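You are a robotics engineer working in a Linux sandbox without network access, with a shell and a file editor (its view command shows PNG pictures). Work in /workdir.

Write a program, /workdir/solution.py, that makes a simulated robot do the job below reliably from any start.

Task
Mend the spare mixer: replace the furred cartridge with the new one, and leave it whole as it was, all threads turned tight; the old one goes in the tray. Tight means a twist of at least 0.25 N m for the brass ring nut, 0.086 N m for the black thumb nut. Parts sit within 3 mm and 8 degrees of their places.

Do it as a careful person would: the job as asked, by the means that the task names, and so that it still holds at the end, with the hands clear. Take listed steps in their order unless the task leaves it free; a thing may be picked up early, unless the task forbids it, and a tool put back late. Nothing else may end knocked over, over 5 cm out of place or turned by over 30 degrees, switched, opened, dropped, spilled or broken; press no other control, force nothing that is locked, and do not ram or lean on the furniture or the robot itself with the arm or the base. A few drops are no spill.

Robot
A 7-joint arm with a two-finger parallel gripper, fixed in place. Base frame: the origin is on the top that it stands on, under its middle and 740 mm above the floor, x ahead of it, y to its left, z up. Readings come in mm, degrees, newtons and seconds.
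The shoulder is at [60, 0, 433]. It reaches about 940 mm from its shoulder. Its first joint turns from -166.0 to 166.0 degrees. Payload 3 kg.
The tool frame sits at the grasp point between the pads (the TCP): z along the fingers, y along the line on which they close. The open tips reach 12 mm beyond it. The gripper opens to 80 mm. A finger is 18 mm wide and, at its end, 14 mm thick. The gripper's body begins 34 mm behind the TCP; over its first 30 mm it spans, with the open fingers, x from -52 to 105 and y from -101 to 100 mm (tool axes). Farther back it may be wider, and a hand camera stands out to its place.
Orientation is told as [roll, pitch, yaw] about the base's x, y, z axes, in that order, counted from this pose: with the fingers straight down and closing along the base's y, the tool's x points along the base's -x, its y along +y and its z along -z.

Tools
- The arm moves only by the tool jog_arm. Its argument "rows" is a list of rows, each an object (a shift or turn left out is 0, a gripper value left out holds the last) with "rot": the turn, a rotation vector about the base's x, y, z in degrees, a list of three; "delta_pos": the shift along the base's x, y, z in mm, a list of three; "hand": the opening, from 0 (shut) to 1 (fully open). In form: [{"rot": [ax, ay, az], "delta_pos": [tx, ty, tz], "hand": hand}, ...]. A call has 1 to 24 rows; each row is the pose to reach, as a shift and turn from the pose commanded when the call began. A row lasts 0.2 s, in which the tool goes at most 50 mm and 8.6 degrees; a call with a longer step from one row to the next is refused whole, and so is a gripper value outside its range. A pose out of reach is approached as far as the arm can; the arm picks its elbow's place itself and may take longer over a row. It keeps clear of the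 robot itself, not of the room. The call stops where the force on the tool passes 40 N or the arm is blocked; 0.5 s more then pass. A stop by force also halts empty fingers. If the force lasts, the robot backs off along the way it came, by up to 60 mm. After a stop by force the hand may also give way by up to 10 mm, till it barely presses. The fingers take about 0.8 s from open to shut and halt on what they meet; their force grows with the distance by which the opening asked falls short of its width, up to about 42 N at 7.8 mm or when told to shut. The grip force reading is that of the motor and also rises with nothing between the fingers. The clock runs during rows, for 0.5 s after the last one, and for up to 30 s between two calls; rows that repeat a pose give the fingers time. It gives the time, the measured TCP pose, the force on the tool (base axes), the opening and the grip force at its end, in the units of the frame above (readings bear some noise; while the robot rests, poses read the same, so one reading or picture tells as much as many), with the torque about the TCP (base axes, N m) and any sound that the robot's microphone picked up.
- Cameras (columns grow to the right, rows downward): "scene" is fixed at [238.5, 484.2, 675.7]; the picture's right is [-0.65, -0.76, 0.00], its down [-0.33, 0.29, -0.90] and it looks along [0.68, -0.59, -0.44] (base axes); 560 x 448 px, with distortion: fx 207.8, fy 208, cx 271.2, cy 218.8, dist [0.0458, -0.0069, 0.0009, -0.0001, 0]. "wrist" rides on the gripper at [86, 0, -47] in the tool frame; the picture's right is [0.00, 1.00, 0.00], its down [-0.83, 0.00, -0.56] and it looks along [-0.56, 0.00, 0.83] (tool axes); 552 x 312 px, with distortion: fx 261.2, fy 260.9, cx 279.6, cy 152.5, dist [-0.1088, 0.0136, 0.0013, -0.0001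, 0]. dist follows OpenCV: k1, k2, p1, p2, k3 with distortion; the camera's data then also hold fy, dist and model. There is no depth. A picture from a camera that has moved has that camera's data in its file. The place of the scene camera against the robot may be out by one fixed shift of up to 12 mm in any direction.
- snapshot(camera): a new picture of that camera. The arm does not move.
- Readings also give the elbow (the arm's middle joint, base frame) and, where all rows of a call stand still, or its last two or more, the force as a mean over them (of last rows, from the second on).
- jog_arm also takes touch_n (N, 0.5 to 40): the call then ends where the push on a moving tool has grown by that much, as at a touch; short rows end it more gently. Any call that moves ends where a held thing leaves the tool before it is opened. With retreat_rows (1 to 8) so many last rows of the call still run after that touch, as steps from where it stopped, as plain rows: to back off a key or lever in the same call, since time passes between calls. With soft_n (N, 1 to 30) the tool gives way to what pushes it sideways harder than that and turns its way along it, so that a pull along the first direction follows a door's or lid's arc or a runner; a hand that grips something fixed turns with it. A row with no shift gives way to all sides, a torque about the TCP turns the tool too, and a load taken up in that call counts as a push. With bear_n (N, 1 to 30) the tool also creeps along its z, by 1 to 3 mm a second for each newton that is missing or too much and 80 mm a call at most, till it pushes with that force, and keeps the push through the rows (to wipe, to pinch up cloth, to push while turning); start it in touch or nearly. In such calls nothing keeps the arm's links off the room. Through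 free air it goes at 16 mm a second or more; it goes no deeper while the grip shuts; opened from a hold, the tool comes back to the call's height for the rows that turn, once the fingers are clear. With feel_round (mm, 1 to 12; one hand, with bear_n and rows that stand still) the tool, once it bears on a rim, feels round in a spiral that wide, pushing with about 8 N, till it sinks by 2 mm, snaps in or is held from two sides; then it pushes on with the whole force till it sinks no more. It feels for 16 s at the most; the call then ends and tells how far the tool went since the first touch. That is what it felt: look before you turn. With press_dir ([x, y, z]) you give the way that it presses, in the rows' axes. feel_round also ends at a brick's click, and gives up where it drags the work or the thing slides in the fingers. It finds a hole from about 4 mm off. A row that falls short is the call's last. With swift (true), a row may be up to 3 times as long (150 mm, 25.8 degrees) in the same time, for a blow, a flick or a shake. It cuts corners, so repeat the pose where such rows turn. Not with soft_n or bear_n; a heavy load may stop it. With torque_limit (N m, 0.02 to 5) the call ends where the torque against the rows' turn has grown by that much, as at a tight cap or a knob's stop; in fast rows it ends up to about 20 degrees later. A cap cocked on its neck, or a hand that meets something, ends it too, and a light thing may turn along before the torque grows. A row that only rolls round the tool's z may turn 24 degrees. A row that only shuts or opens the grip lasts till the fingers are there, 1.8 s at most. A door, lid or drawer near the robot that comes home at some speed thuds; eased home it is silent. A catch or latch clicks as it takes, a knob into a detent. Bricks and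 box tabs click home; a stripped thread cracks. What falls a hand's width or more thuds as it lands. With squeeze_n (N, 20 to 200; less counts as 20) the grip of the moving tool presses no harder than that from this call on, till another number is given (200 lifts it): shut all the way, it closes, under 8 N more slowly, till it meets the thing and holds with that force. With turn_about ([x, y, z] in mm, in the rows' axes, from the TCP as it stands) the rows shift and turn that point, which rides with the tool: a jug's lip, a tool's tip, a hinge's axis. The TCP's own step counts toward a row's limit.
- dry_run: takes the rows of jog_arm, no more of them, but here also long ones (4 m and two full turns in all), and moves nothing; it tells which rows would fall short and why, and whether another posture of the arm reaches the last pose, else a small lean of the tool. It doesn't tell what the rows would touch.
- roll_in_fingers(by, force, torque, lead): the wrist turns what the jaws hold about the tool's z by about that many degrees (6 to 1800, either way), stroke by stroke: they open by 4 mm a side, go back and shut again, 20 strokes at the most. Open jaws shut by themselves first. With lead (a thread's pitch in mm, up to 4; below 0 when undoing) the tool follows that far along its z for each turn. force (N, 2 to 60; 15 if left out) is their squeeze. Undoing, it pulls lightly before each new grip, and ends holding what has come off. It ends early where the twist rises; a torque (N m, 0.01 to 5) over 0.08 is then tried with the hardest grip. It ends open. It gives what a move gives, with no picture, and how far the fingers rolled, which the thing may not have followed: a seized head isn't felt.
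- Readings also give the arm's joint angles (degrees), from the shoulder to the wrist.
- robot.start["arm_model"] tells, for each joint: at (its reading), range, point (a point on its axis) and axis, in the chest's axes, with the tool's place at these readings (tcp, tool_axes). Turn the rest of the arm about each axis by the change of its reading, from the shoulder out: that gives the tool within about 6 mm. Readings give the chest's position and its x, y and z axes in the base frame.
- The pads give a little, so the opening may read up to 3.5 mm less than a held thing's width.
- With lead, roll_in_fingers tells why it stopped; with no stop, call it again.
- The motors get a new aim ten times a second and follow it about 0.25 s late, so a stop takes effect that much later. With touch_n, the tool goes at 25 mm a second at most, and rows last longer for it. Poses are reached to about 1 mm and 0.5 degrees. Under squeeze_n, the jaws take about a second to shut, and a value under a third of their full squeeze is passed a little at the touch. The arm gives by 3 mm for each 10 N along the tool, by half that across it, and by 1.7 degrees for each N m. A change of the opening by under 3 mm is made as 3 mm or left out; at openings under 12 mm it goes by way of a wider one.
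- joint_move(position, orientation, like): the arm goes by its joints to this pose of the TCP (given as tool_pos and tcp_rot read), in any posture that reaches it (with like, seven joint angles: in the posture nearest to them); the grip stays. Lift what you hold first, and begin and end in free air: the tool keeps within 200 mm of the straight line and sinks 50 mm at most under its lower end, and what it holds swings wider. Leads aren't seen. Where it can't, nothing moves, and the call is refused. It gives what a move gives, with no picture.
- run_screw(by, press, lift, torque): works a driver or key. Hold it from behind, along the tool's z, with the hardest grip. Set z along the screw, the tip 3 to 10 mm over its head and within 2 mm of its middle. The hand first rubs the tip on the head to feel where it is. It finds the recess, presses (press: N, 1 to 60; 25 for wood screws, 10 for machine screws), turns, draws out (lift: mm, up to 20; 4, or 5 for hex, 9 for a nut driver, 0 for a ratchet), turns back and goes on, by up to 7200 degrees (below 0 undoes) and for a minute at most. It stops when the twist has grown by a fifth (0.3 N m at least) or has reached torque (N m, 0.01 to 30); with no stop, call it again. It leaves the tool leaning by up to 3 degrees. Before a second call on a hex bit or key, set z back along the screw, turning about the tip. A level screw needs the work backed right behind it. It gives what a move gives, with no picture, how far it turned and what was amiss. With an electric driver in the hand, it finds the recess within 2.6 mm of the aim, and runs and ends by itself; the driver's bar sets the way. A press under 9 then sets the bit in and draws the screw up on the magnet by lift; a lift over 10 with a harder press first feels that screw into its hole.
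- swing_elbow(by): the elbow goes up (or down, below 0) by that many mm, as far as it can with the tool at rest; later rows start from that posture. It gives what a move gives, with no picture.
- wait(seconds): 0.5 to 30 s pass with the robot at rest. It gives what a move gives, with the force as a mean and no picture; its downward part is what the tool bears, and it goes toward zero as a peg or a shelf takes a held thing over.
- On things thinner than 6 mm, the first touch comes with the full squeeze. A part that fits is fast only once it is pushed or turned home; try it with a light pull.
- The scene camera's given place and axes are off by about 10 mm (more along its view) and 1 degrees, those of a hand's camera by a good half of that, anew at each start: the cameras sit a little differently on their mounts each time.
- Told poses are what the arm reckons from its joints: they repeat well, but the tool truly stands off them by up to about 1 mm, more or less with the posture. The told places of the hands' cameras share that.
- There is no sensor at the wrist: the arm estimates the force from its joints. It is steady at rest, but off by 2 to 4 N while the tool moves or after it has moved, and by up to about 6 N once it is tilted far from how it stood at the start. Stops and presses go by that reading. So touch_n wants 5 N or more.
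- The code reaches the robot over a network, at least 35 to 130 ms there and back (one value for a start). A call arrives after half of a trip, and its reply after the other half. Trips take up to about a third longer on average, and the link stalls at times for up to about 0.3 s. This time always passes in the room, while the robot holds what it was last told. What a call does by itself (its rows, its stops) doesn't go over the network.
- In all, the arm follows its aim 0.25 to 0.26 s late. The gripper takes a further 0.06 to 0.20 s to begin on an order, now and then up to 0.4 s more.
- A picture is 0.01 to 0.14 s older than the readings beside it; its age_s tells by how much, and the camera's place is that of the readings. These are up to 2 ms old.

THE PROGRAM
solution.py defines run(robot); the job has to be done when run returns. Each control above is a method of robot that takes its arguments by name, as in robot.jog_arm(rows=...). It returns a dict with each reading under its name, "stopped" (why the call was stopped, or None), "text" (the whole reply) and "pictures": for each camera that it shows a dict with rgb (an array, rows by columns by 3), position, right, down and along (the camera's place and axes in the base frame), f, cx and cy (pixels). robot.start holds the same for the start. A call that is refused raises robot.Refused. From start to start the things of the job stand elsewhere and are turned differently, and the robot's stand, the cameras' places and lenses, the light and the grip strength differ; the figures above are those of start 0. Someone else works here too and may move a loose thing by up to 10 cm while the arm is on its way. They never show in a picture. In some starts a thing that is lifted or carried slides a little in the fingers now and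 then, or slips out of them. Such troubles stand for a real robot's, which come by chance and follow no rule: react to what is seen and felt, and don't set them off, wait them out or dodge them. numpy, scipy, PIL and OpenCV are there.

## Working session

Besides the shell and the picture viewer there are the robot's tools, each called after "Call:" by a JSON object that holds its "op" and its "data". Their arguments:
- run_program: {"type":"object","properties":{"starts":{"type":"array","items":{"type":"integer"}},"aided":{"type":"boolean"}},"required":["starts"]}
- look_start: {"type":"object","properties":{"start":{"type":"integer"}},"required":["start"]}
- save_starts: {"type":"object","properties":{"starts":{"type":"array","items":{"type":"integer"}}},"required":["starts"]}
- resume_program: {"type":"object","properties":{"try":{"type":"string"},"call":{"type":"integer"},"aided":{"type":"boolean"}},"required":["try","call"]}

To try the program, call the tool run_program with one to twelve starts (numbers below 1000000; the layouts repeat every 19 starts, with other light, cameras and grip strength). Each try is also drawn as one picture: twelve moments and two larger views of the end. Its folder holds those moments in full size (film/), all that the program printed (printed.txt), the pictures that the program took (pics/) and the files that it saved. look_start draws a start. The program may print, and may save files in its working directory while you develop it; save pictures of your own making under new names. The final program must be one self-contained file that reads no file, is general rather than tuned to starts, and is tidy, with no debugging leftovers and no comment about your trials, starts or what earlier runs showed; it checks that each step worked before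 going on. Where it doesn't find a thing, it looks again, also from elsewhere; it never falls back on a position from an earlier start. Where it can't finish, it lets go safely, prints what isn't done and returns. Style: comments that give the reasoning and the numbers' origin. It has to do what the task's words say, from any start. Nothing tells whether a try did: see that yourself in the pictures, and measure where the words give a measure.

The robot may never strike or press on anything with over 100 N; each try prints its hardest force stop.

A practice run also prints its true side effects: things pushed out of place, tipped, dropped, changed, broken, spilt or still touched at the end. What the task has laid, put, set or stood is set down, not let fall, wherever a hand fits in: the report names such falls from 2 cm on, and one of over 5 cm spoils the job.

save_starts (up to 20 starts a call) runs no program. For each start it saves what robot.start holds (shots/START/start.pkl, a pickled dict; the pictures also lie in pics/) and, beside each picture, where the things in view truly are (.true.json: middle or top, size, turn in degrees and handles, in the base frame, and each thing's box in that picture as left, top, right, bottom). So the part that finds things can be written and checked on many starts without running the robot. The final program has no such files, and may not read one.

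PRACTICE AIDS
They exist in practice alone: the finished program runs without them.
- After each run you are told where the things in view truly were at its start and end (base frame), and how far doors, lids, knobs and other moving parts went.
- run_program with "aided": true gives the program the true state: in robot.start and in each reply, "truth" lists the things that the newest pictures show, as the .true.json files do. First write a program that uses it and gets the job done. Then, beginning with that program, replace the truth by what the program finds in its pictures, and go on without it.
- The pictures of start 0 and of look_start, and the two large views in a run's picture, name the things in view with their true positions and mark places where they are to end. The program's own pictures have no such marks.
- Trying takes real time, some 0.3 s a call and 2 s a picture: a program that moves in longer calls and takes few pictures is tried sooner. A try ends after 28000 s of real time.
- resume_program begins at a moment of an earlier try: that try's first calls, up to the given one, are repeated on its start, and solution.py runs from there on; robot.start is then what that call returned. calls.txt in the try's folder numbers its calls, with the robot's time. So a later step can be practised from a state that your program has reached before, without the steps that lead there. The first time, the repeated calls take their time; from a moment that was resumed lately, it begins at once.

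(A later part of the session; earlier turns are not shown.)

View /workdir/v/a.png

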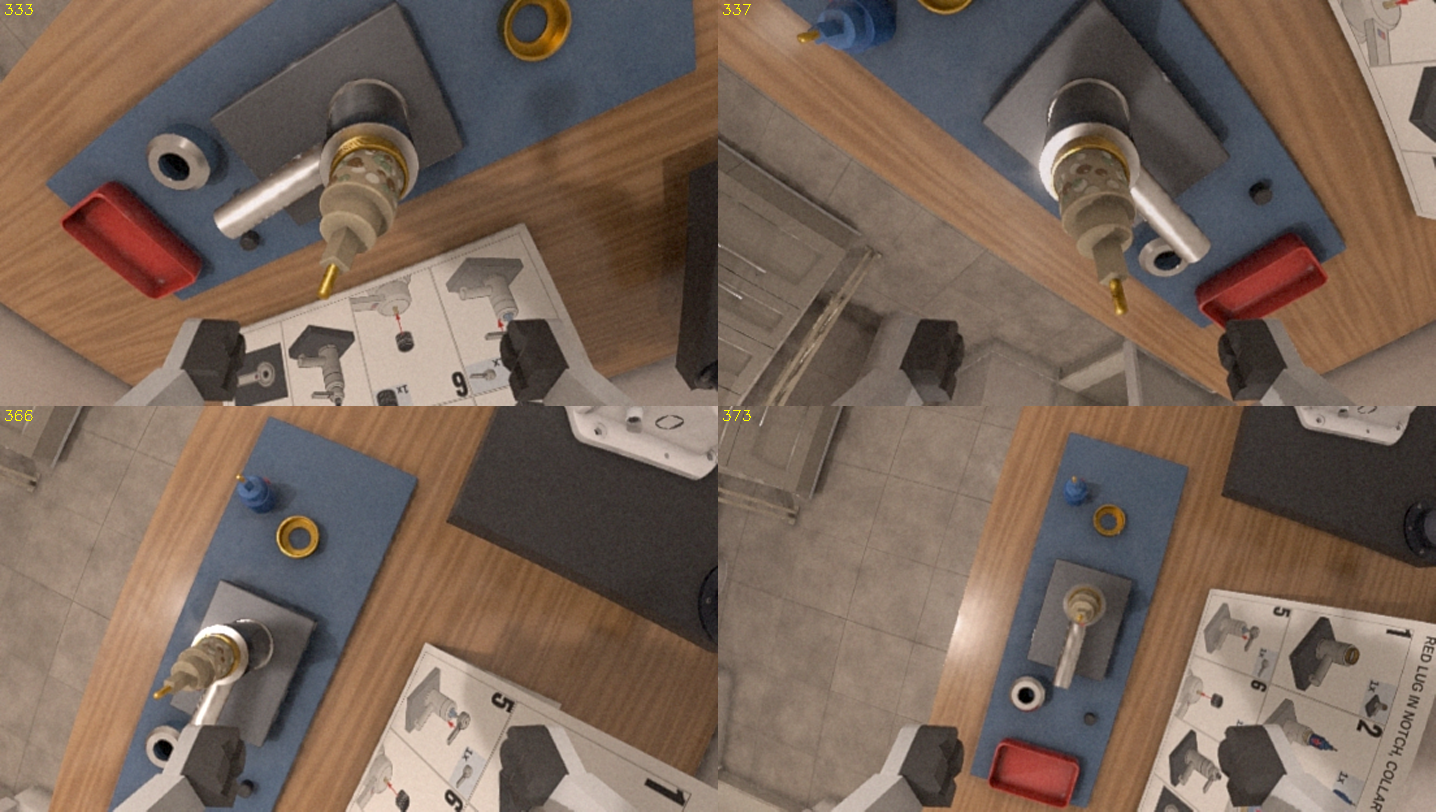

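```bash
cd /workdir && wc -l src/* && cat src/a_head.py src/b_models.py
```

```text
  198 src/a_head.py
  106 src/b_models.py
  178 src/c_fit.py
  216 src/d_find.py
  212 src/e_arm.py
  157 src/f_bench.py
  488 src/g_hand.py
  348 src/h_job.py
 1903 total
"""Replace the cartridge of a single-lever mixer.

The mixer is taken apart from the top (thumb nut, lever, collar, ring nut), the
furred cartridge goes into the tray, and it is built up again round the new one
as its leaflet says: red lug in notch, collar clicks on, lever over spout.

Things are found by fitting the edges of simple solid models to the pictures of
the hand camera. Lengths are in mm, angles in degrees, forces in N.
"""
import contextlib
import copy
import itertools
import operator

import cv2
import numpy as np
from scipy import ndimage
from scipy.sparse.csgraph import dijkstra
from scipy.spatial.distance import cdist
from scipy.spatial.transform import Rotation

X, Y, Z = np.eye(3)
SHOULDER = np.array([60.0, 0, 433])
first, second = operator.itemgetter(0), operator.itemgetter(1)


class Trouble(Exception):
    """The job can't be finished."""


class Setback(Exception):
    """A step went wrong, but may be tried again."""


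# ------------------------------------------------------------------ geometry

def turn(vector):
    """Rotation matrix of a rotation vector."""
    return Rotation.from_rotvec(vector, degrees=True).as_matrix()


def turn_vector(matrix):
    return Rotation.from_matrix(matrix).as_rotvec(degrees=True)


def wrap(angle):
    return (angle + 180) % 360 - 180


def heading(vector):
    return float(np.degrees(np.arctan2(vector[1], vector[0])))


def towards(angle):
    return np.array([np.cos(np.radians(angle)), np.sin(np.radians(angle)), 0.0])


def circle(radius):
    return radius * np.array([towards(angle) for angle in range(0, 360, 30)])


def at_height(point, z):
    return np.array([point[0], point[1], z], float)


def apart(a, b):
    """Distance between two points as seen from above."""
    return float(np.hypot(a[0] - b[0], a[1] - b[1]))


class Pose:
    """A frame: origin p, axes in the columns of R."""

    def __init__(self, p=(0, 0, 0), R=None):
        self.p = np.array(p, float)
        self.R = np.eye(3) if R is None else np.array(R, float)

    def __matmul__(self, other):
        return Pose(self.p + self.R @ other.p, self.R @ other.R)

    def inverse(self):
        return Pose(-self.R.T @ self.p, self.R.T)

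    def out(self, points):
        """Points of this frame, told in the outer one."""
        return np.asarray(points) @ self.R.T + self.p

    def into(self, points):
        return (np.asarray(points) - self.p) @ self.R

    @property
    def yaw(self):
        return heading(self.R[:, 0])

    @property
    def tilt(self):
        return float(np.degrees(np.arccos(np.clip(self.R[2, 2], -1, 1))))


def upright(point, yaw=0.0):
    return Pose(point, turn(Z * yaw))


class Round:
    """A turned solid about z, given by its (height, radius) corners from foot to top.

    bore and hollow are the radii of the holes in its top face and its foot face.
    """

    def __init__(self, *corners, bore=0.0, hollow=0.0, pose=None):
        self.z, self.r = np.array(corners, float).T
        self.rims = [(z, r) for z, r in (*corners, (self.z[-1], bore), (self.z[0], hollow)) if r]
        self.pose = pose or Pose()

    def holds(self, points):
        q = self.pose.into(points)
        radius = np.interp(q[..., 2], self.z, self.r, left=0, right=0)
        return np.hypot(q[..., 0], q[..., 1]) < radius - 0.15

    def hides(self, points, eye):
        r = self.r.max()
        enter, leave = Block((-r, -r, self.z[0]), (r, r, self.z[-1]), pose=self.pose).passage(points, eye)
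        hidden = enter < leave
        if hidden.any():
            shares = np.linspace(enter[hidden], leave[hidden], 20)[..., None]
            hidden[hidden] = self.holds(points[hidden] + shares * (eye - points[hidden])).any(0)
        return hidden

    def edges(self, eye, pitch):
        """Points on its rims and on its outline as seen from eye, and their directions."""
        eye = self.pose.into(eye)
        points, ways = [], []
        for z, r in self.rims:
            a = np.linspace(0, 2 * np.pi, max(6, int(2 * np.pi * r / pitch)), endpoint=False)
            points.append(np.c_[r * np.cos(a), r * np.sin(a), np.full(len(a), z)])
            ways.append(np.c_[-np.sin(a), np.cos(a), np.zeros(len(a))])
        for z0, z1, r0, r1 in zip(self.z, self.z[1:], self.r, self.r[1:]):
            if z1 - z0 < 2:
                continue
            # The line of sight grazes a cone where it touches the cone's circle at eye level.
            graze = (r0 + (r1 - r0) * (eye[2] - z0) / (z1 - z0)) / max(np.hypot(*eye[:2]), 1e-6)
            if abs(graze) < 1:
                for side in (-1, 1):
                    way = towards(heading(eye) + side * np.degrees(np.arccos(graze)))
                    line, along = points_along(r0 * way + z0 * Z, r1 * way + z1 * Z, pitch)
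                    points.append(line)
                    ways.append(along)
        return self.pose.out(np.vstack(points)), np.vstack(ways) @ self.pose.R.T


class Block:
    """A box between two corners; blunt is how much of each level edge's end is rounded off."""

    def __init__(self, low, high, blunt=0.0, pose=None):
        self.low, self.high = np.array(low, float), np.array(high, float)
        self.blunt = blunt
        self.pose = pose or Pose()

    def holds(self, points):
        q = self.pose.into(points)
        return np.all((q > self.low + 0.15) & (q < self.high - 0.15), axis=-1)

    def passage(self, points, eye):
        """After what share of the way from each point to the eye that way enters and leaves it."""
        a, b = self.pose.into(points), self.pose.into(eye)
        low, high = ((side - a) / (b - a + 1e-9) for side in (self.low + 0.15, self.high - 0.15))
        return np.minimum(low, high).max(-1, initial=0), np.maximum(low, high).min(-1, initial=1)

    def hides(self, points, eye):
        return np.less(*self.passage(points, eye))

    def distance(self, points):
        """How far the nearest of these points is from it."""
        q = self.pose.into(points)
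        outside = np.maximum(np.maximum(self.low - q, q - self.high), 0)
        return np.sqrt(np.einsum("ij,ij->i", outside, outside).min(initial=1e6))

    @property
    def corners(self):
        return self.pose.out(np.where(list(np.ndindex(2, 2, 2)), self.high, self.low))

    def edges(self, eye, pitch):
        lines = []
        for axis in range(2 if self.blunt else 3):
            for corner in np.ndindex(2, 2, 2):
                if not corner[axis]:
                    a = np.where(corner, self.high, self.low)
                    b = a.copy()
                    a[axis], b[axis] = self.low[axis] + self.blunt, self.high[axis] - self.blunt
                    lines.append(points_along(a, b, pitch))
        points, ways = (np.vstack(part) for part in zip(*lines))
        return self.pose.out(points), ways @ self.pose.R.T


def points_along(a, b, pitch):
    length = np.linalg.norm(b - a)
    n = max(1, int(length / pitch))
    return a + np.outer((np.arange(n) + 0.5) / n, b - a), np.tile((b - a) / length, (n, 1))


# ---------------------------------------------------------------- the things
# Sizes are measured from pictures. The mixer's frame has its origin on the table under
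# the axis of the body and x along the spout; a part's frame has it in the part's foot.

def lifted(solids, z):
    """The same solids, z higher."""
    solids = [copy.copy(solid) for solid in solids]
    for solid in solids:
        solid.pose = Pose(Z * z) @ solid.pose
    return solids


BOARD_TOP = 10.0
BOARD = Block((-260, -100, 0), (320, 100, BOARD_TOP), blunt=8)
BODY = [Block((-53.4, -59.1, BOARD_TOP), (104.9, 59.1, 34.6), blunt=3),
        Round((34.6, 29.2), (36, 27.2), (113.3, 27.3)),
        Round((20, 11.2), (117.4, 11.2), pose=Pose(Z * 67.2, turn(Y * 78.5)))]
NECK = Round((113.3, 20.8), (124.8, 20.8), bore=18.4)
NOZZLE = Round((64, 10), (80, 10), pose=Pose(104 * X))
TRAY_FLOOR = 4.0
LEAFLET = Block((-210, 0, -40), (210, 297, 0), pose=Pose(Z * 7, turn(X * 60)))      # an A3 sheet on an easel


def hull_points(solids):
    """Points along the solids' edges and down their round sides."""
    points = [solid.edges(1e3 * towards(yaw), 6)[0] for solid in solids for yaw in (0, 45, 90, 135)]
    return np.unique(np.vstack(points).round(1), axis=0)


class Part:
    """A loose thing. The first solid of its shape is its bulk.

    colour names its paint (see View.paint) and seat the height of its foot in the mixer.
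    The fingers take it with the TCP grip above its foot and then read width. ways are
    the hand's yaws against the part in which they can. shape is what to look for, if
    not all of its solids.
    """

    def __init__(self, name, colour, solids, seat=0.0, grip=0.0, width=0.0, ways=range(0, 360, 15), shape=None):
        self.name, self.colour, self.solids = name, colour, solids
        self.seat, self.grip, self.width, self.ways = seat, grip, width, ways
        self.shape = shape or solids
        self.points, self.bulk = hull_points(solids), self.shape[0].edges(1e3 * X, 1)[0]
        self.middle = 27 * Z if LUG in solids else ((self.bulk.min(0) + self.bulk.max(0)) / 2).round(1)
        self.radius = np.ptp(self.bulk[:, :2], axis=0).min() / 2
        self.span = np.linalg.norm(self.points - self.middle, axis=1).max()

    def resting(self, attitude, spot):
        """Its pose in this attitude with its middle over spot and its lowest point at spot's height."""
        return Pose(at_height(spot - attitude @ self.middle, spot[2] - np.min(self.points @ attitude[2])),
                    attitude)


CARTRIDGE = [Round((0, 17.3), (35.7, 17.3)), Round((35.7, 12.7), (47.8, 12.7)), Round((67.4, 2.4), (80, 2.4))]
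STEM = Block((-4.6, -4, 47.8), (4.6, 4, 67.4))
LUG = Block((16.8, -2.7, 21), (20.6, 2.7, 31.5))

STUD_TIP = 175.0
LOWEST = STUD_TIP - 34 + 0.2        # of the TCP over the stud, since the palm is 34 mm behind it

THUMB_NUT = Part("thumb nut", "black", [Round((0, 9.1), (12.7, 9.1), (14.1, 7.6), hollow=3)],
                 seat=167.2, grip=13.6, width=17)
LEVER = Part("lever", "chrome",
             [Round((0, 19.9), (17.3, 19.9), (21.6, 16.2), bore=2.7, hollow=4.8),
              Block((18, -8.1, -4), (87.5, 8.1, 0), pose=Pose(Z * 13.3, turn(Y * -10.2)))],
             seat=146, grip=14, width=39.4, ways=(0, 20, 40, 140, 160, 180, 200, 220, 320, 340))
COLLAR = Part("collar", "chrome", [Round((0, 27.3), (22.7, 27.3), (28.7, 21.7), bore=13.5, hollow=25)],
              seat=113.3, grip=22, width=52.1)
RING_NUT = Part("ring nut", "brass", [Round((0, 23.9), (16, 23.9), bore=13.1, hollow=21)],
                seat=116.6, grip=21, width=45.7)
OLD, NEW = (Part(name, colour, CARTRIDGE + [STEM, LUG], seat=95, grip=62, width=8.5,
                 ways=(90, -90, 0, 180), shape=CARTRIDGE + [Round((47.8, 5), (67.4, 5))])
            for name, colour in (("furred cartridge", "fur"), ("new cartridge", "deep blue")))
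TRAY = Part("tray", "red",
            [Block(*np.sort([side * np.array([x, y, 0]), (38 * side, 64.4 * side, 27.6)], axis=0))
             for x, y in ((35.5, -64.4), (-38, 62)) for side in (-1, 1)],
            shape=[Block((-38, -64.4, 4.3), (38, 64.4, 27.6), blunt=12), Block((-25, -50, 0), (25, 50, 5))])
MIXER = Part("mixer", "slate", BODY + [NECK, NOZZLE], shape=BODY)
GREY = COLLAR, LEVER, THUMB_NUT
WHOLE = BODY + [solid for part in GREY for solid in lifted(part.solids, part.seat)]


def entry(part):
    """The height at which a part's foot meets the mixer: the neck for a cartridge, else the stud."""
    return NECK.z[-1] if LUG in part.solids else STUD_TIP


def grips(part, pose):
    """The ways to hold a part as it lies: (point, the hand's yaws, width). All but the first are makeshifts."""
    yaws = heading(pose.R[:, 2]) + np.array([0, 180]) if 20 < pose.tilt < 160 else pose.yaw + np.array(part.ways)
    yield pose.out(Z * part.grip if pose.tilt < 45 or LUG in part.solids else part.middle), yaws, part.width
    if LUG in part.solids:          # by its body
        yield pose.out(part.middle), yaws if pose.tilt > 20 else range(0, 360, 15), 2 * part.radius
    elif 60 < pose.tilt < 120:      # by its ends
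        yield pose.out(part.middle), yaws + 90, 2 * part.middle[2]
    elif part is LEVER:             # by its handle
        yield pose.out([55, 0, 17]), pose.yaw + np.array([0, 180]), 16


def finger_solids(opening):
    half = opening / 2
    boxes = [((-10, -0.5, -10), (10, 15, 13)), ((-12, 8, -22), (12, 24, -10)), ((-12, 14, -40), (12, 32, -22))]
    return [Block(*np.sort([(x, side * (half + y), z) for x, y, z in box], axis=0))
            for box in boxes for side in (-1, 1)]
```

```bash
cd /workdir && cat src/c_fit.py src/d_find.py
```

```text
# -------------------------------------------------------------------- seeing

class View:
    """One picture. For the hand camera, mount is its pose in the tool frame.

    grey is the colour that a grey thing as light as the board has in it; till the board
    has been seen, that of warm room light is taken.
    """

    def __init__(self, picture, tool=None, mount=None, opening=0.0, grey=None):
        self.grey = np.array([86.0, 78, 70]) if grey is None else grey
        self.rgb = picture["rgb"].astype(np.float32)
        self.soft = cv2.GaussianBlur(self.rgb, (0, 0), 0.7)
        self.size = np.array(self.rgb.shape[1::-1])
        self.focal = np.array([picture["f"], picture.get("fy", picture["f"])])
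        self.middle = np.array([picture["cx"], picture["cy"]])
        self.dist = np.array(picture.get("dist", np.zeros(5)), float)
        told = Pose(picture["position"], Rotation.from_matrix(
            np.c_[picture["right"], picture["down"], picture["along"]]).as_matrix())
        self.tool = tool or Pose()
        self.mount = mount or self.tool.inverse() @ told
        self.fingers = finger_solids(opening) if tool else []
        self.bare = np.ones(self.rgb.shape[:2], np.float32)     # 0 where known things show

    @property
    def camera(self):
        return self.tool @ self.mount

    def project(self, points, camera=None):
        q = (camera or self.camera).into(points)
        depth = np.maximum(q[..., 2], 1.0)
        x, y = np.clip(q[..., 0] / depth, -3, 3), np.clip(q[..., 1] / depth, -3, 3)
        k1, k2, p1, p2, k3 = self.dist
        rr = np.minimum(x * x + y * y, 4.0)      # the lens polynomial folds back far outside
        gain = 1 + rr * (k1 + rr * (k2 + rr * k3))
        u = x * gain + 2 * p1 * x * y + p2 * (rr + 2 * x * x)
        v = y * gain + p1 * (rr + 2 * y * y) + 2 * p2 * x * y
        return np.stack([u, v], -1) * self.focal + self.middle

    def on_level(self, pixels, z):
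        """Where the rays through these pixels meet the level z."""
        lens = np.array([[self.focal[0], 0, self.middle[0]],
                         [0, self.focal[1], self.middle[1]], [0, 0, 1]])
        flat = cv2.undistortPointsIter(np.array(pixels, float).reshape(-1, 1, 2), lens, self.dist,
                                       None, None, (cv2.TERM_CRITERIA_COUNT, 30, 0))[:, 0]
        camera = self.camera
        rays = np.c_[flat, np.ones(len(flat))] @ camera.R.T
        return camera.p + rays * ((z - camera.p[2]) / np.minimum(rays[:, 2:], -1e-3))

    def frames(self, pixels, border=3):
        return np.all((pixels >= border) & (pixels <= self.size - 1 - border), axis=-1)

    def sample(self, pixels, image=None):
        image = self.soft if image is None else image
        where = [pixels[..., 1], pixels[..., 0]]
        return np.stack([ndimage.map_coordinates(layer, where, order=1, mode="nearest")
                         for layer in np.atleast_3d(image).transpose(2, 0, 1)], -1)

    def paint(self, name, where=...):
        """How much each pixel has this colour, 0 to 1. Logs of colour ratios don't change with shade."""
        tone = np.log((self.soft[where] + 4) / self.grey)
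        light = tone[..., 1]
        red, blue = tone[..., 0] - light, tone[..., 2] - light
        # The ramps lie between the measured (red, blue) of look-alikes: board (-0.25, 0.27),
        # new cartridge (-0.5, 0.5, less in glare), wood (0.2, -0.2), brass (0.2, -1), tray
        # and lug (0.9, 0), fur (0.07, -0.18), plinth (-0.05, 0.07), chrome and black (0, 0).
        plain = (np.abs(blue - red), 0.28, 0.14)
        ramps = {
            "blue": [(blue - red, 0.2, 0.32)],
            "deep blue": [(blue - red, 0.57, 0.75)],
            "wood": [(red - blue, 0.15, 0.25), (np.abs(red + blue), 0.4, 0.25)],
            "brass": [(red + blue, -0.25, -0.5)],
            "red": [(red + blue, 0.15, 0.45), (red, 0.15, 0.35)],
            "fur": [(red + blue, -0.03, -0.09), (red - blue, 0.5, 0.35), (red - blue, 0.05, 0.15)],
            "slate": [(np.abs(blue - red - 0.12), 0.16, 0.08), (light, 0.5, 0.25)],
            "chrome": [plain, (light, -0.2, 0.1)],
            "black": [plain, (light, 0.7, -0.5)],       # its top shines
        }[name]
        paint = np.prod([np.clip((value - none) / (full - none), 0, 1) for value, none, full in ramps],
                        axis=0, dtype=np.float32)
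        return np.maximum(paint, self.paint("blue", where) / 5) if name == "deep blue" else paint

    def sees(self, points, things=()):
        """Which points are in the picture and not behind a finger or one of the (solids, pose)."""
        seen = self.frames(self.project(points))
        rays = self.camera.p - points
        points = points + rays / np.linalg.norm(rays, axis=-1, keepdims=True)       # 1 mm off their own surface
        for solids, pose in [(self.fingers, self.tool), *things]:
            local, eye = pose.into(points[seen]), pose.into(self.camera.p)
            seen[seen] = ~np.any([solid.hides(local, eye) for solid in solids], axis=0)
        return seen

    def shows(self, points, paint):
        """Which points are in sight and have this paint."""
        return self.sees(points) & (self.sample(self.project(points), paint)[..., 0] > 0.5)

    def outline(self, solids, pose, others=(), pixels_apart=3.0):
        """A thing's visible edges: points in its own frame, their pixels, and normals there."""
        eye = pose.into(self.camera.p)
        points, ways = [], []
        for solid in solids:
            far = np.linalg.norm(solid.edges(eye, 1e3)[0].mean(0) - eye)
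            found = solid.edges(eye, pixels_apart * far / self.focal[0])
            points.append(found[0])
            ways.append(found[1])
        points, ways = np.vstack(points), np.vstack(ways)
        seen = self.sees(pose.out(points), [(solids, pose), *others])
        points, ways = points[seen], ways[seen]
        pixels = self.project(pose.out(points))
        along = self.project(pose.out(points + 0.1 * ways)) - pixels
        along /= np.linalg.norm(along, axis=1, keepdims=True) + 1e-12
        return points, pixels, along[:, ::-1] * (1, -1)

    def nearest_edges(self, pixels, normals, reach):
        """How far along each normal the best colour step lies, and a weight of 0 to 1 for it."""
        steps = np.arange(-reach - 1, reach + 1.25, 0.5)
        line = pixels[:, None] + normals[:, None] * steps[:, None]
        side = normals[:, None, ::-1] * (1, -1)
        colours = (self.sample(line - side) + self.sample(line) + self.sample(line + side)) / 3
        slope = np.linalg.norm(colours[:, 3:] - colours[:, :-3], axis=-1) / 1.5
        steps = (steps[3:] + steps[:-3]) / 2
        inner = slope[:, 1:-1]
        peaks = (inner >= slope[:, :-2]) & (inner >= slope[:, 2:])
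        # A near edge counts for more than a strong one: reflections on chrome are strong too.
        merit = peaks * inner / (inner + 8) * np.exp(-(steps[1:-1] / reach) ** 2)
        rows, best = np.arange(len(pixels)), merit.argmax(1) + 1
        a, b, c = slope[rows, best - 1], slope[rows, best], slope[rows, best + 1]
        offsets = steps[best] + 0.25 * np.clip((a - c) / np.minimum(a - 2 * b + c, -1e-6), -1, 1)
        # Grain alone gives slopes of up to about 2 grey levels a pixel.
        return offsets, np.clip((b - 2) / 5, 0, 1) * (merit.max(1) > 0)

    def on_edges(self, offsets, weights, point):
        """Which offsets count as hits. Real edges are rounded, which puts them up to 0.6 mm off the model's."""
        slack = max(0.8, 0.6 * self.focal[0] / np.linalg.norm(self.camera.p - point))
        return np.minimum(1, 2 * weights) * (np.abs(offsets) < slack)


def fit_edges(views, solids, place, spread, reaches, others=(), mount=None):
    """Fit a model's edges to the pictures.

    place(x) gives the model's pose for the unknowns x, which start at 0 and are
    expected within spread; mount(x), if given, the camera's. reaches are the search
    widths in pixels, round by round. Gives x and the share of the model's visible
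    edges that then lie on an edge of the pictures.
    """
    spread = np.array(spread, float)
    x = np.zeros(len(spread))

    def misses(x, matches):
        pose = place(x)
        return np.concatenate([
            np.sum((view.project(pose.out(points), mount and view.tool @ mount(x)) - found) * normals, 1)
            for view, points, found, normals in matches])

    for reach in reaches:
        matches, weights = [], []
        for view in views:
            if mount:
                view.mount = mount(x)
            points, pixels, normals = view.outline(solids, place(x), others)
            offsets, weight = view.nearest_edges(pixels, normals, reach)
            matches.append((view, points, pixels + normals * offsets[:, None], normals))
            weights.append(weight)
        weights = np.concatenate(weights)
        if len(weights) < 12:
            return x, 0.0
        miss = misses(x, matches)
        slopes = np.stack([(misses(x + step, matches) - miss) / 0.01
                           for step in 0.01 * np.eye(len(x))], 1)
        change = np.zeros(len(x))
        for scale in np.geomspace(reach, max(0.4, reach / 5), 6):
            trust = weights / (1 + ((miss + slopes @ change) / scale) ** 2) ** 2
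            change = -np.linalg.solve(slopes.T @ (slopes * trust[:, None]) + np.diag(spread ** -2),
                                      slopes.T @ (trust * miss) + x / spread ** 2)
        x = x + change
    return x, float(np.mean(views[-1].on_edges(miss + slopes @ change, weights, place(x).p)))


def fit_pose(views, solids, pose, reaches, shift=(5, 5, 1), swing=(1, 1, 6), others=(), axes=None):
    """The pose near this one that fits the pictures best, and how well (0 to 1).

    shift and swing tell how far it may be off along and about the axes (the base's if none).
    """
    axes = np.eye(3) if axes is None else axes

    def place(x):
        return Pose(pose.p + axes @ x[:3], turn(axes @ x[3:]) @ pose.R)

    x, score = fit_edges(views, solids, place, [*shift, *swing], reaches, others)
    return place(x), score


FLAT = (3, 3, 0.001), (0.001, 0.001, 4)     # shift and swing of a thing that stays on the ground


def level_grid(middle, half, cell, z):
    """Points on a level, as [row along y, column along x]."""
    steps = np.arange(-half, half + 1, cell)
    x, y = np.meshgrid(middle[0] + steps, middle[1] + steps)
    return np.stack([x, y, np.full(x.shape, float(z))], -1)


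def find_oblong(grid, votes, size):
    """The middle and long way of the oblong with most votes inside and fewest round it. None if there's none."""
    near = level_grid((0, 0), 360, apart(grid[0, 0], grid[0, 1]), 0)
    best, found = 0.2, None
    for yaw in range(0, 180, 2):
        outside = np.max(np.abs(upright((0, 0, 0), yaw).into(near)[..., :2]) - np.divide(size, 2), -1)
        shape = np.select([outside < 0, outside < 40], [1, -0.5]) / np.sum(outside < 0)
        match = cv2.filter2D(np.float32(votes), -1, np.float32(shape), borderType=cv2.BORDER_CONSTANT)
        if match.max() > best:
            best = match.max()
            found = upright(grid.reshape(-1, 3)[match.argmax()], heading(grid[0, 1] - grid[0, 0]) + yaw)
    return found


def find_board(views):
    """The board's middle and long way, roughly. What isn't blue may only be hidden, so it counts for less."""
    grid = level_grid(SHOULDER, 1000, 8, BOARD_TOP)
    votes = sum(view.sees(grid) * np.where(view.shows(grid, view.paint("blue")), 1, -0.3) for view in views)
    return find_oblong(grid, votes, (BOARD.high - BOARD.low)[:2])


def board_grey(view, board):
    """View.grey for this camera and light, from the colour of the board."""
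    pixels = view.project(board.out([(x, y, 0) for x in range(-250, 251, 10) for y in range(-80, 81, 10)]))
    colours = view.sample(pixels)[view.sample(pixels, view.paint("blue"))[:, 0] > 0.5]
    return (np.median(colours, 0) + 4) / np.exp([-0.25, 0, 0.27])


def calibrate(views, mixer, solids, reaches, hiding=()):
    """Fit the mixer's pose and the camera's mount (which is left in the views) together.

    The camera sits up to 15 mm off its told place. As the hand turns, that error
    turns with it and the mixer's doesn't, so views from all round tell them apart.
    """
    mount = views[0].mount

    def place(x):
        return upright(mixer.p + [x[0], x[1], 0], mixer.yaw + x[2])

    def remount(x):
        return Pose(mount.p + x[3:6], turn(x[6:]) @ mount.R)

    x, score = fit_edges(views, solids, place, (10, 10, 2, 7, 7, 7, 0.7, 0.7, 0.7), reaches,
                         [(hiding, mixer)], remount)
    for view in views:
        view.mount = remount(x)
    return place(x), score


def find_mixer(views, board):
    """The mixer's pose and the fit's score, from views all round and the board's rough place.

    The board's long, lone edges come first, since they are found from far off. They
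    leave open at which end the spout is; the mixer's own edges tell that.
    """
    middle = Pose((BOARD.low + BOARD.high) / 2 * X + BOARD_TOP * Z)
    mixer, _ = calibrate(views, board @ middle.inverse(), [BOARD], (24, 16, 10, 6, 3), WHOLE)
    ends = [mixer @ middle @ upright((0, 0, 0), yaw) @ middle.inverse() for yaw in (0, 180)]
    scores = [fit_pose(views, WHOLE[1:], end, (4, 3, 2), (3, 3, 3), (0.1, 0.1, 0.1))[1] for end in ends]
    return calibrate(views, ends[np.argmax(scores)], [BOARD] + WHOLE, (6, 4, 3, 2, 2))


def attitudes(part):
    """The ways in which a part can lie or lean on something, each turned every way."""
    def all_round(attitude):
        return [turn(Z * yaw) @ attitude for yaw in range(0, 360, 10 if part.span > 1.5 * part.radius else 20)]

    if part in (TRAY, MIXER):
        return [all_round(np.eye(3))]
    if part is LEVER:
        return [all_round(turn(X * roll) @ turn(Y * dip))
                for roll, dip in ((0, 0), (0, 20), (180, 5), (90, -10), (-90, -10), (30, 0), (-30, 0))]
    if LUG in part.solids:
        return [[np.eye(3)], *(all_round(turn(Y * -tilt)) for tilt in (65, 90, 110))]
    return [[np.eye(3)], [turn(X * 180)], *(all_round(turn(Y * -tilt)) for tilt in (35, 90, 140))]


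def painted(view, part, pose):
    """How far the part's bulk has its colour, 0 to 1. Mirroring sides and bores may leave only a third of it."""
    pixels = view.project(pose.out(part.bulk))
    inside = np.zeros(view.rgb.shape[:2], np.uint8)
    cv2.fillConvexPoly(inside, cv2.convexHull(pixels.round().astype(np.int32)), 1)
    return min(1, share(view.paint(part.colour, inside > 0), view.bare[inside > 0]) / 0.3)


def share(values, counting):
    """The mean of the values that count; less if fewer than half of them do."""
    return float(values @ counting / max(counting.sum(), len(counting) / 2, 12))


def likeness(view, part, pose, others):
    """How sure it is, by its edges and colour, that the part is there."""
    _, pixels, normals = view.outline(part.shape, pose, others)
    hits = view.on_edges(*view.nearest_edges(pixels, normals, 2), pose.p)
    return share(hits, view.sample(pixels, view.bare)[:, 0]) * painted(view, part, pose)


def sunk_in(part, pose, others):
    """Whether a part at this pose would be well inside the mixer or the tray. Lighter things may have given way."""
    points = pose.out(part.bulk[::4])
    return np.mean(sum(solid.holds(place.into(points)) for solids, place in others for solid in solids
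                       if solids in (MIXER.solids, TRAY.solids))) > 0.1


def search(view, part, ground, others):
    """Look all over a picture for a part. Gives a list of (likeness, pose), the best first.

    ground is the height of the bare ground that each pixel should show, or -1. Patches of
    the part's colour on it are tried with each way in which the part can lie.
    """
    view.bare = np.float32((ground >= 0) & (ndimage.morphological_gradient(ground, 7) == 0))
    far = np.linalg.norm(view.on_level([view.middle], BOARD_TOP)[0] - view.camera.p)
    size = part.radius * view.focal[0] / far
    paint = view.paint(part.colour) * view.bare
    blobs = cv2.GaussianBlur(paint, (0, 0), 0.6 * size) - 0.7 * cv2.GaussianBlur(paint, (0, 0), 1.8 * size)
    rows, columns = np.nonzero((blobs == ndimage.maximum_filter(blobs, int(2 * size))) & (blobs > 0.08))

    smooth = cv2.GaussianBlur(view.rgb, (0, 0), max(0.8, size / 20))
    slope = np.stack(np.gradient(smooth, axis=(1, 0)), -1) * view.bare[..., None, None]
    steps = np.unique(np.linspace(-size, size, 19).round())
    shifts = np.stack(np.meshgrid(steps, steps), -1).reshape(-1, 1, 2)
    reaches = (max(2, round(size / 6)), 2, 2)

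    def laid(attitude, pixel, level):
        rise = part.resting(attitude, np.zeros(3)).out(part.middle)[2]
        return part.resting(attitude, at_height(view.on_level([pixel], level + rise)[0], level))

    def slid(attitude, patch, level):
        """The best few of the outline's shifts round the patch: edges should run along it, not across."""
        _, pixels, normals = view.outline(part.shape, laid(attitude, patch, level), pixels_apart=max(3, size / 4))
        if len(pixels) < 8:
            return []
        column, row = np.clip((pixels + shifts).round().astype(int), 0, view.size - 1).T
        across, along = (np.linalg.norm(np.einsum("psck,pk->psc", slope[row, column], way), axis=-1)
                         for way in (normals, normals[:, ::-1] * (1, -1)))
        merit = np.mean(np.maximum(across - along, 0) / (across + 4), 0)
        peaks = merit == ndimage.maximum_filter(merit.reshape(len(steps), -1), 3).ravel()
        return [(merit[i], attitude, patch + shifts[i, 0]) for i in np.flatnonzero(peaks)]

    found = []
    for patch in np.c_[columns, rows][np.argsort(-blobs[rows, columns])][:6]:
        column, row = np.clip(patch + circle(1.5 * size)[:, :2], 0, view.size - 1).astype(int).T
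        for level, way in itertools.product(set(ground[row, column]) - {-1}, attitudes(part)):
            guesses = [guess for attitude in way for guess in slid(attitude, patch, level)]
            fits = [fit_pose([view], part.shape, laid(attitude, pixel, level), reaches, (5, 5, 3), (2, 2, 6), others)
                    for _, attitude, pixel in sorted(guesses, key=first, reverse=True)[:3]]
            found += [(likeness(view, part, pose, others), pose) for pose, _ in sorted(fits, key=second)[-1:]
                      if not sunk_in(part, pose, others)]
        if any(like > 0.7 for like, _ in found):        # no wrong fit gets that far
            break
    return sorted(found, key=first, reverse=True)


def best_near(views, part, pose, others):
    """The best fit from starts round a pose. Fits can stick a few mm off, along the longest edges."""
    return max((fit_pose(views, part.shape, Pose(np.multiply(way, part.radius / 4)) @ pose, (6, 4, 2, 2),
                         (3, 3, 3), (4, 4, 6), others) for way in itertools.product((0, -1, 1), repeat=3)), key=second)


def best_attitude(views, part, pose, others):
    """With the part's middle known, try all the ways in which it can lie there. In doubt it is upright."""
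    middle = pose.out(part.middle)
    guesses = [pose] + [Pose(middle - attitude @ part.middle, attitude) for way in attitudes(part) for attitude in way]
    fits = sorted((fit_pose(views, part.shape, guess, (4, 2), (2, 2, 2), (3, 3, 6), others) for guess in guesses),
                  key=second)
    return max((fit_pose(views, part.shape, guess, (4, 3, 2, 2), (3, 3, 3), (5, 5, 6), others) for guess, _ in fits[-8:]),
               key=lambda fit: fit[1] + 0.03 * (fit[0].tilt < 9) - sunk_in(part, fit[0], others))[0]


def turn_to_hole(views, pose, others):
    """The thumb nut's pose with the dark hole in its foot, or None if no picture shows one of its ends."""
    ends, votes = [pose, pose @ Pose(2 * THUMB_NUT.middle, turn(X * 180))], [0, 0]
    for view, (i, end) in itertools.product(views, enumerate(ends)):
        eye = end.into(view.camera.p)
        facing = -eye[2] / np.linalg.norm(eye)
        if facing > 0.3 and view.sees(end.out(circle(6)), others).all():
            hole, face = (np.median(view.sample(view.project(end.out(circle(r)))).sum(1)) for r in (1, 4.5))
            votes[i] += facing * np.clip(0.85 - hole / face, -0.1, 0.2)     # the hole is darker by a quarter or more
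            trace("hole", i, facing, 1 - hole / face)
    return ends[np.argmax(votes)] if any(votes) else None


def turn_to_lug(views, pose):
    """A cartridge's pose with x through its red lug, or None if no picture shows that."""
    spins = np.arange(0, 360, 3)
    spots = pose.out([19.5 * towards(spin) + z * Z for spin in spins for z in (24, 27, 30)])
    red = sum(view.sample(view.project(spots), view.paint("red"))[:, 0] * view.sees(spots, [(CARTRIDGE, pose)])
              for view in views).reshape(len(spins), -1).mean(1)
    red = ndimage.gaussian_filter1d(red, 2, mode="wrap") - ndimage.uniform_filter1d(red, 20, mode="wrap")
    return pose @ upright((0, 0, 0), spins[red.argmax()]) if red.max() > 0.25 else None
```

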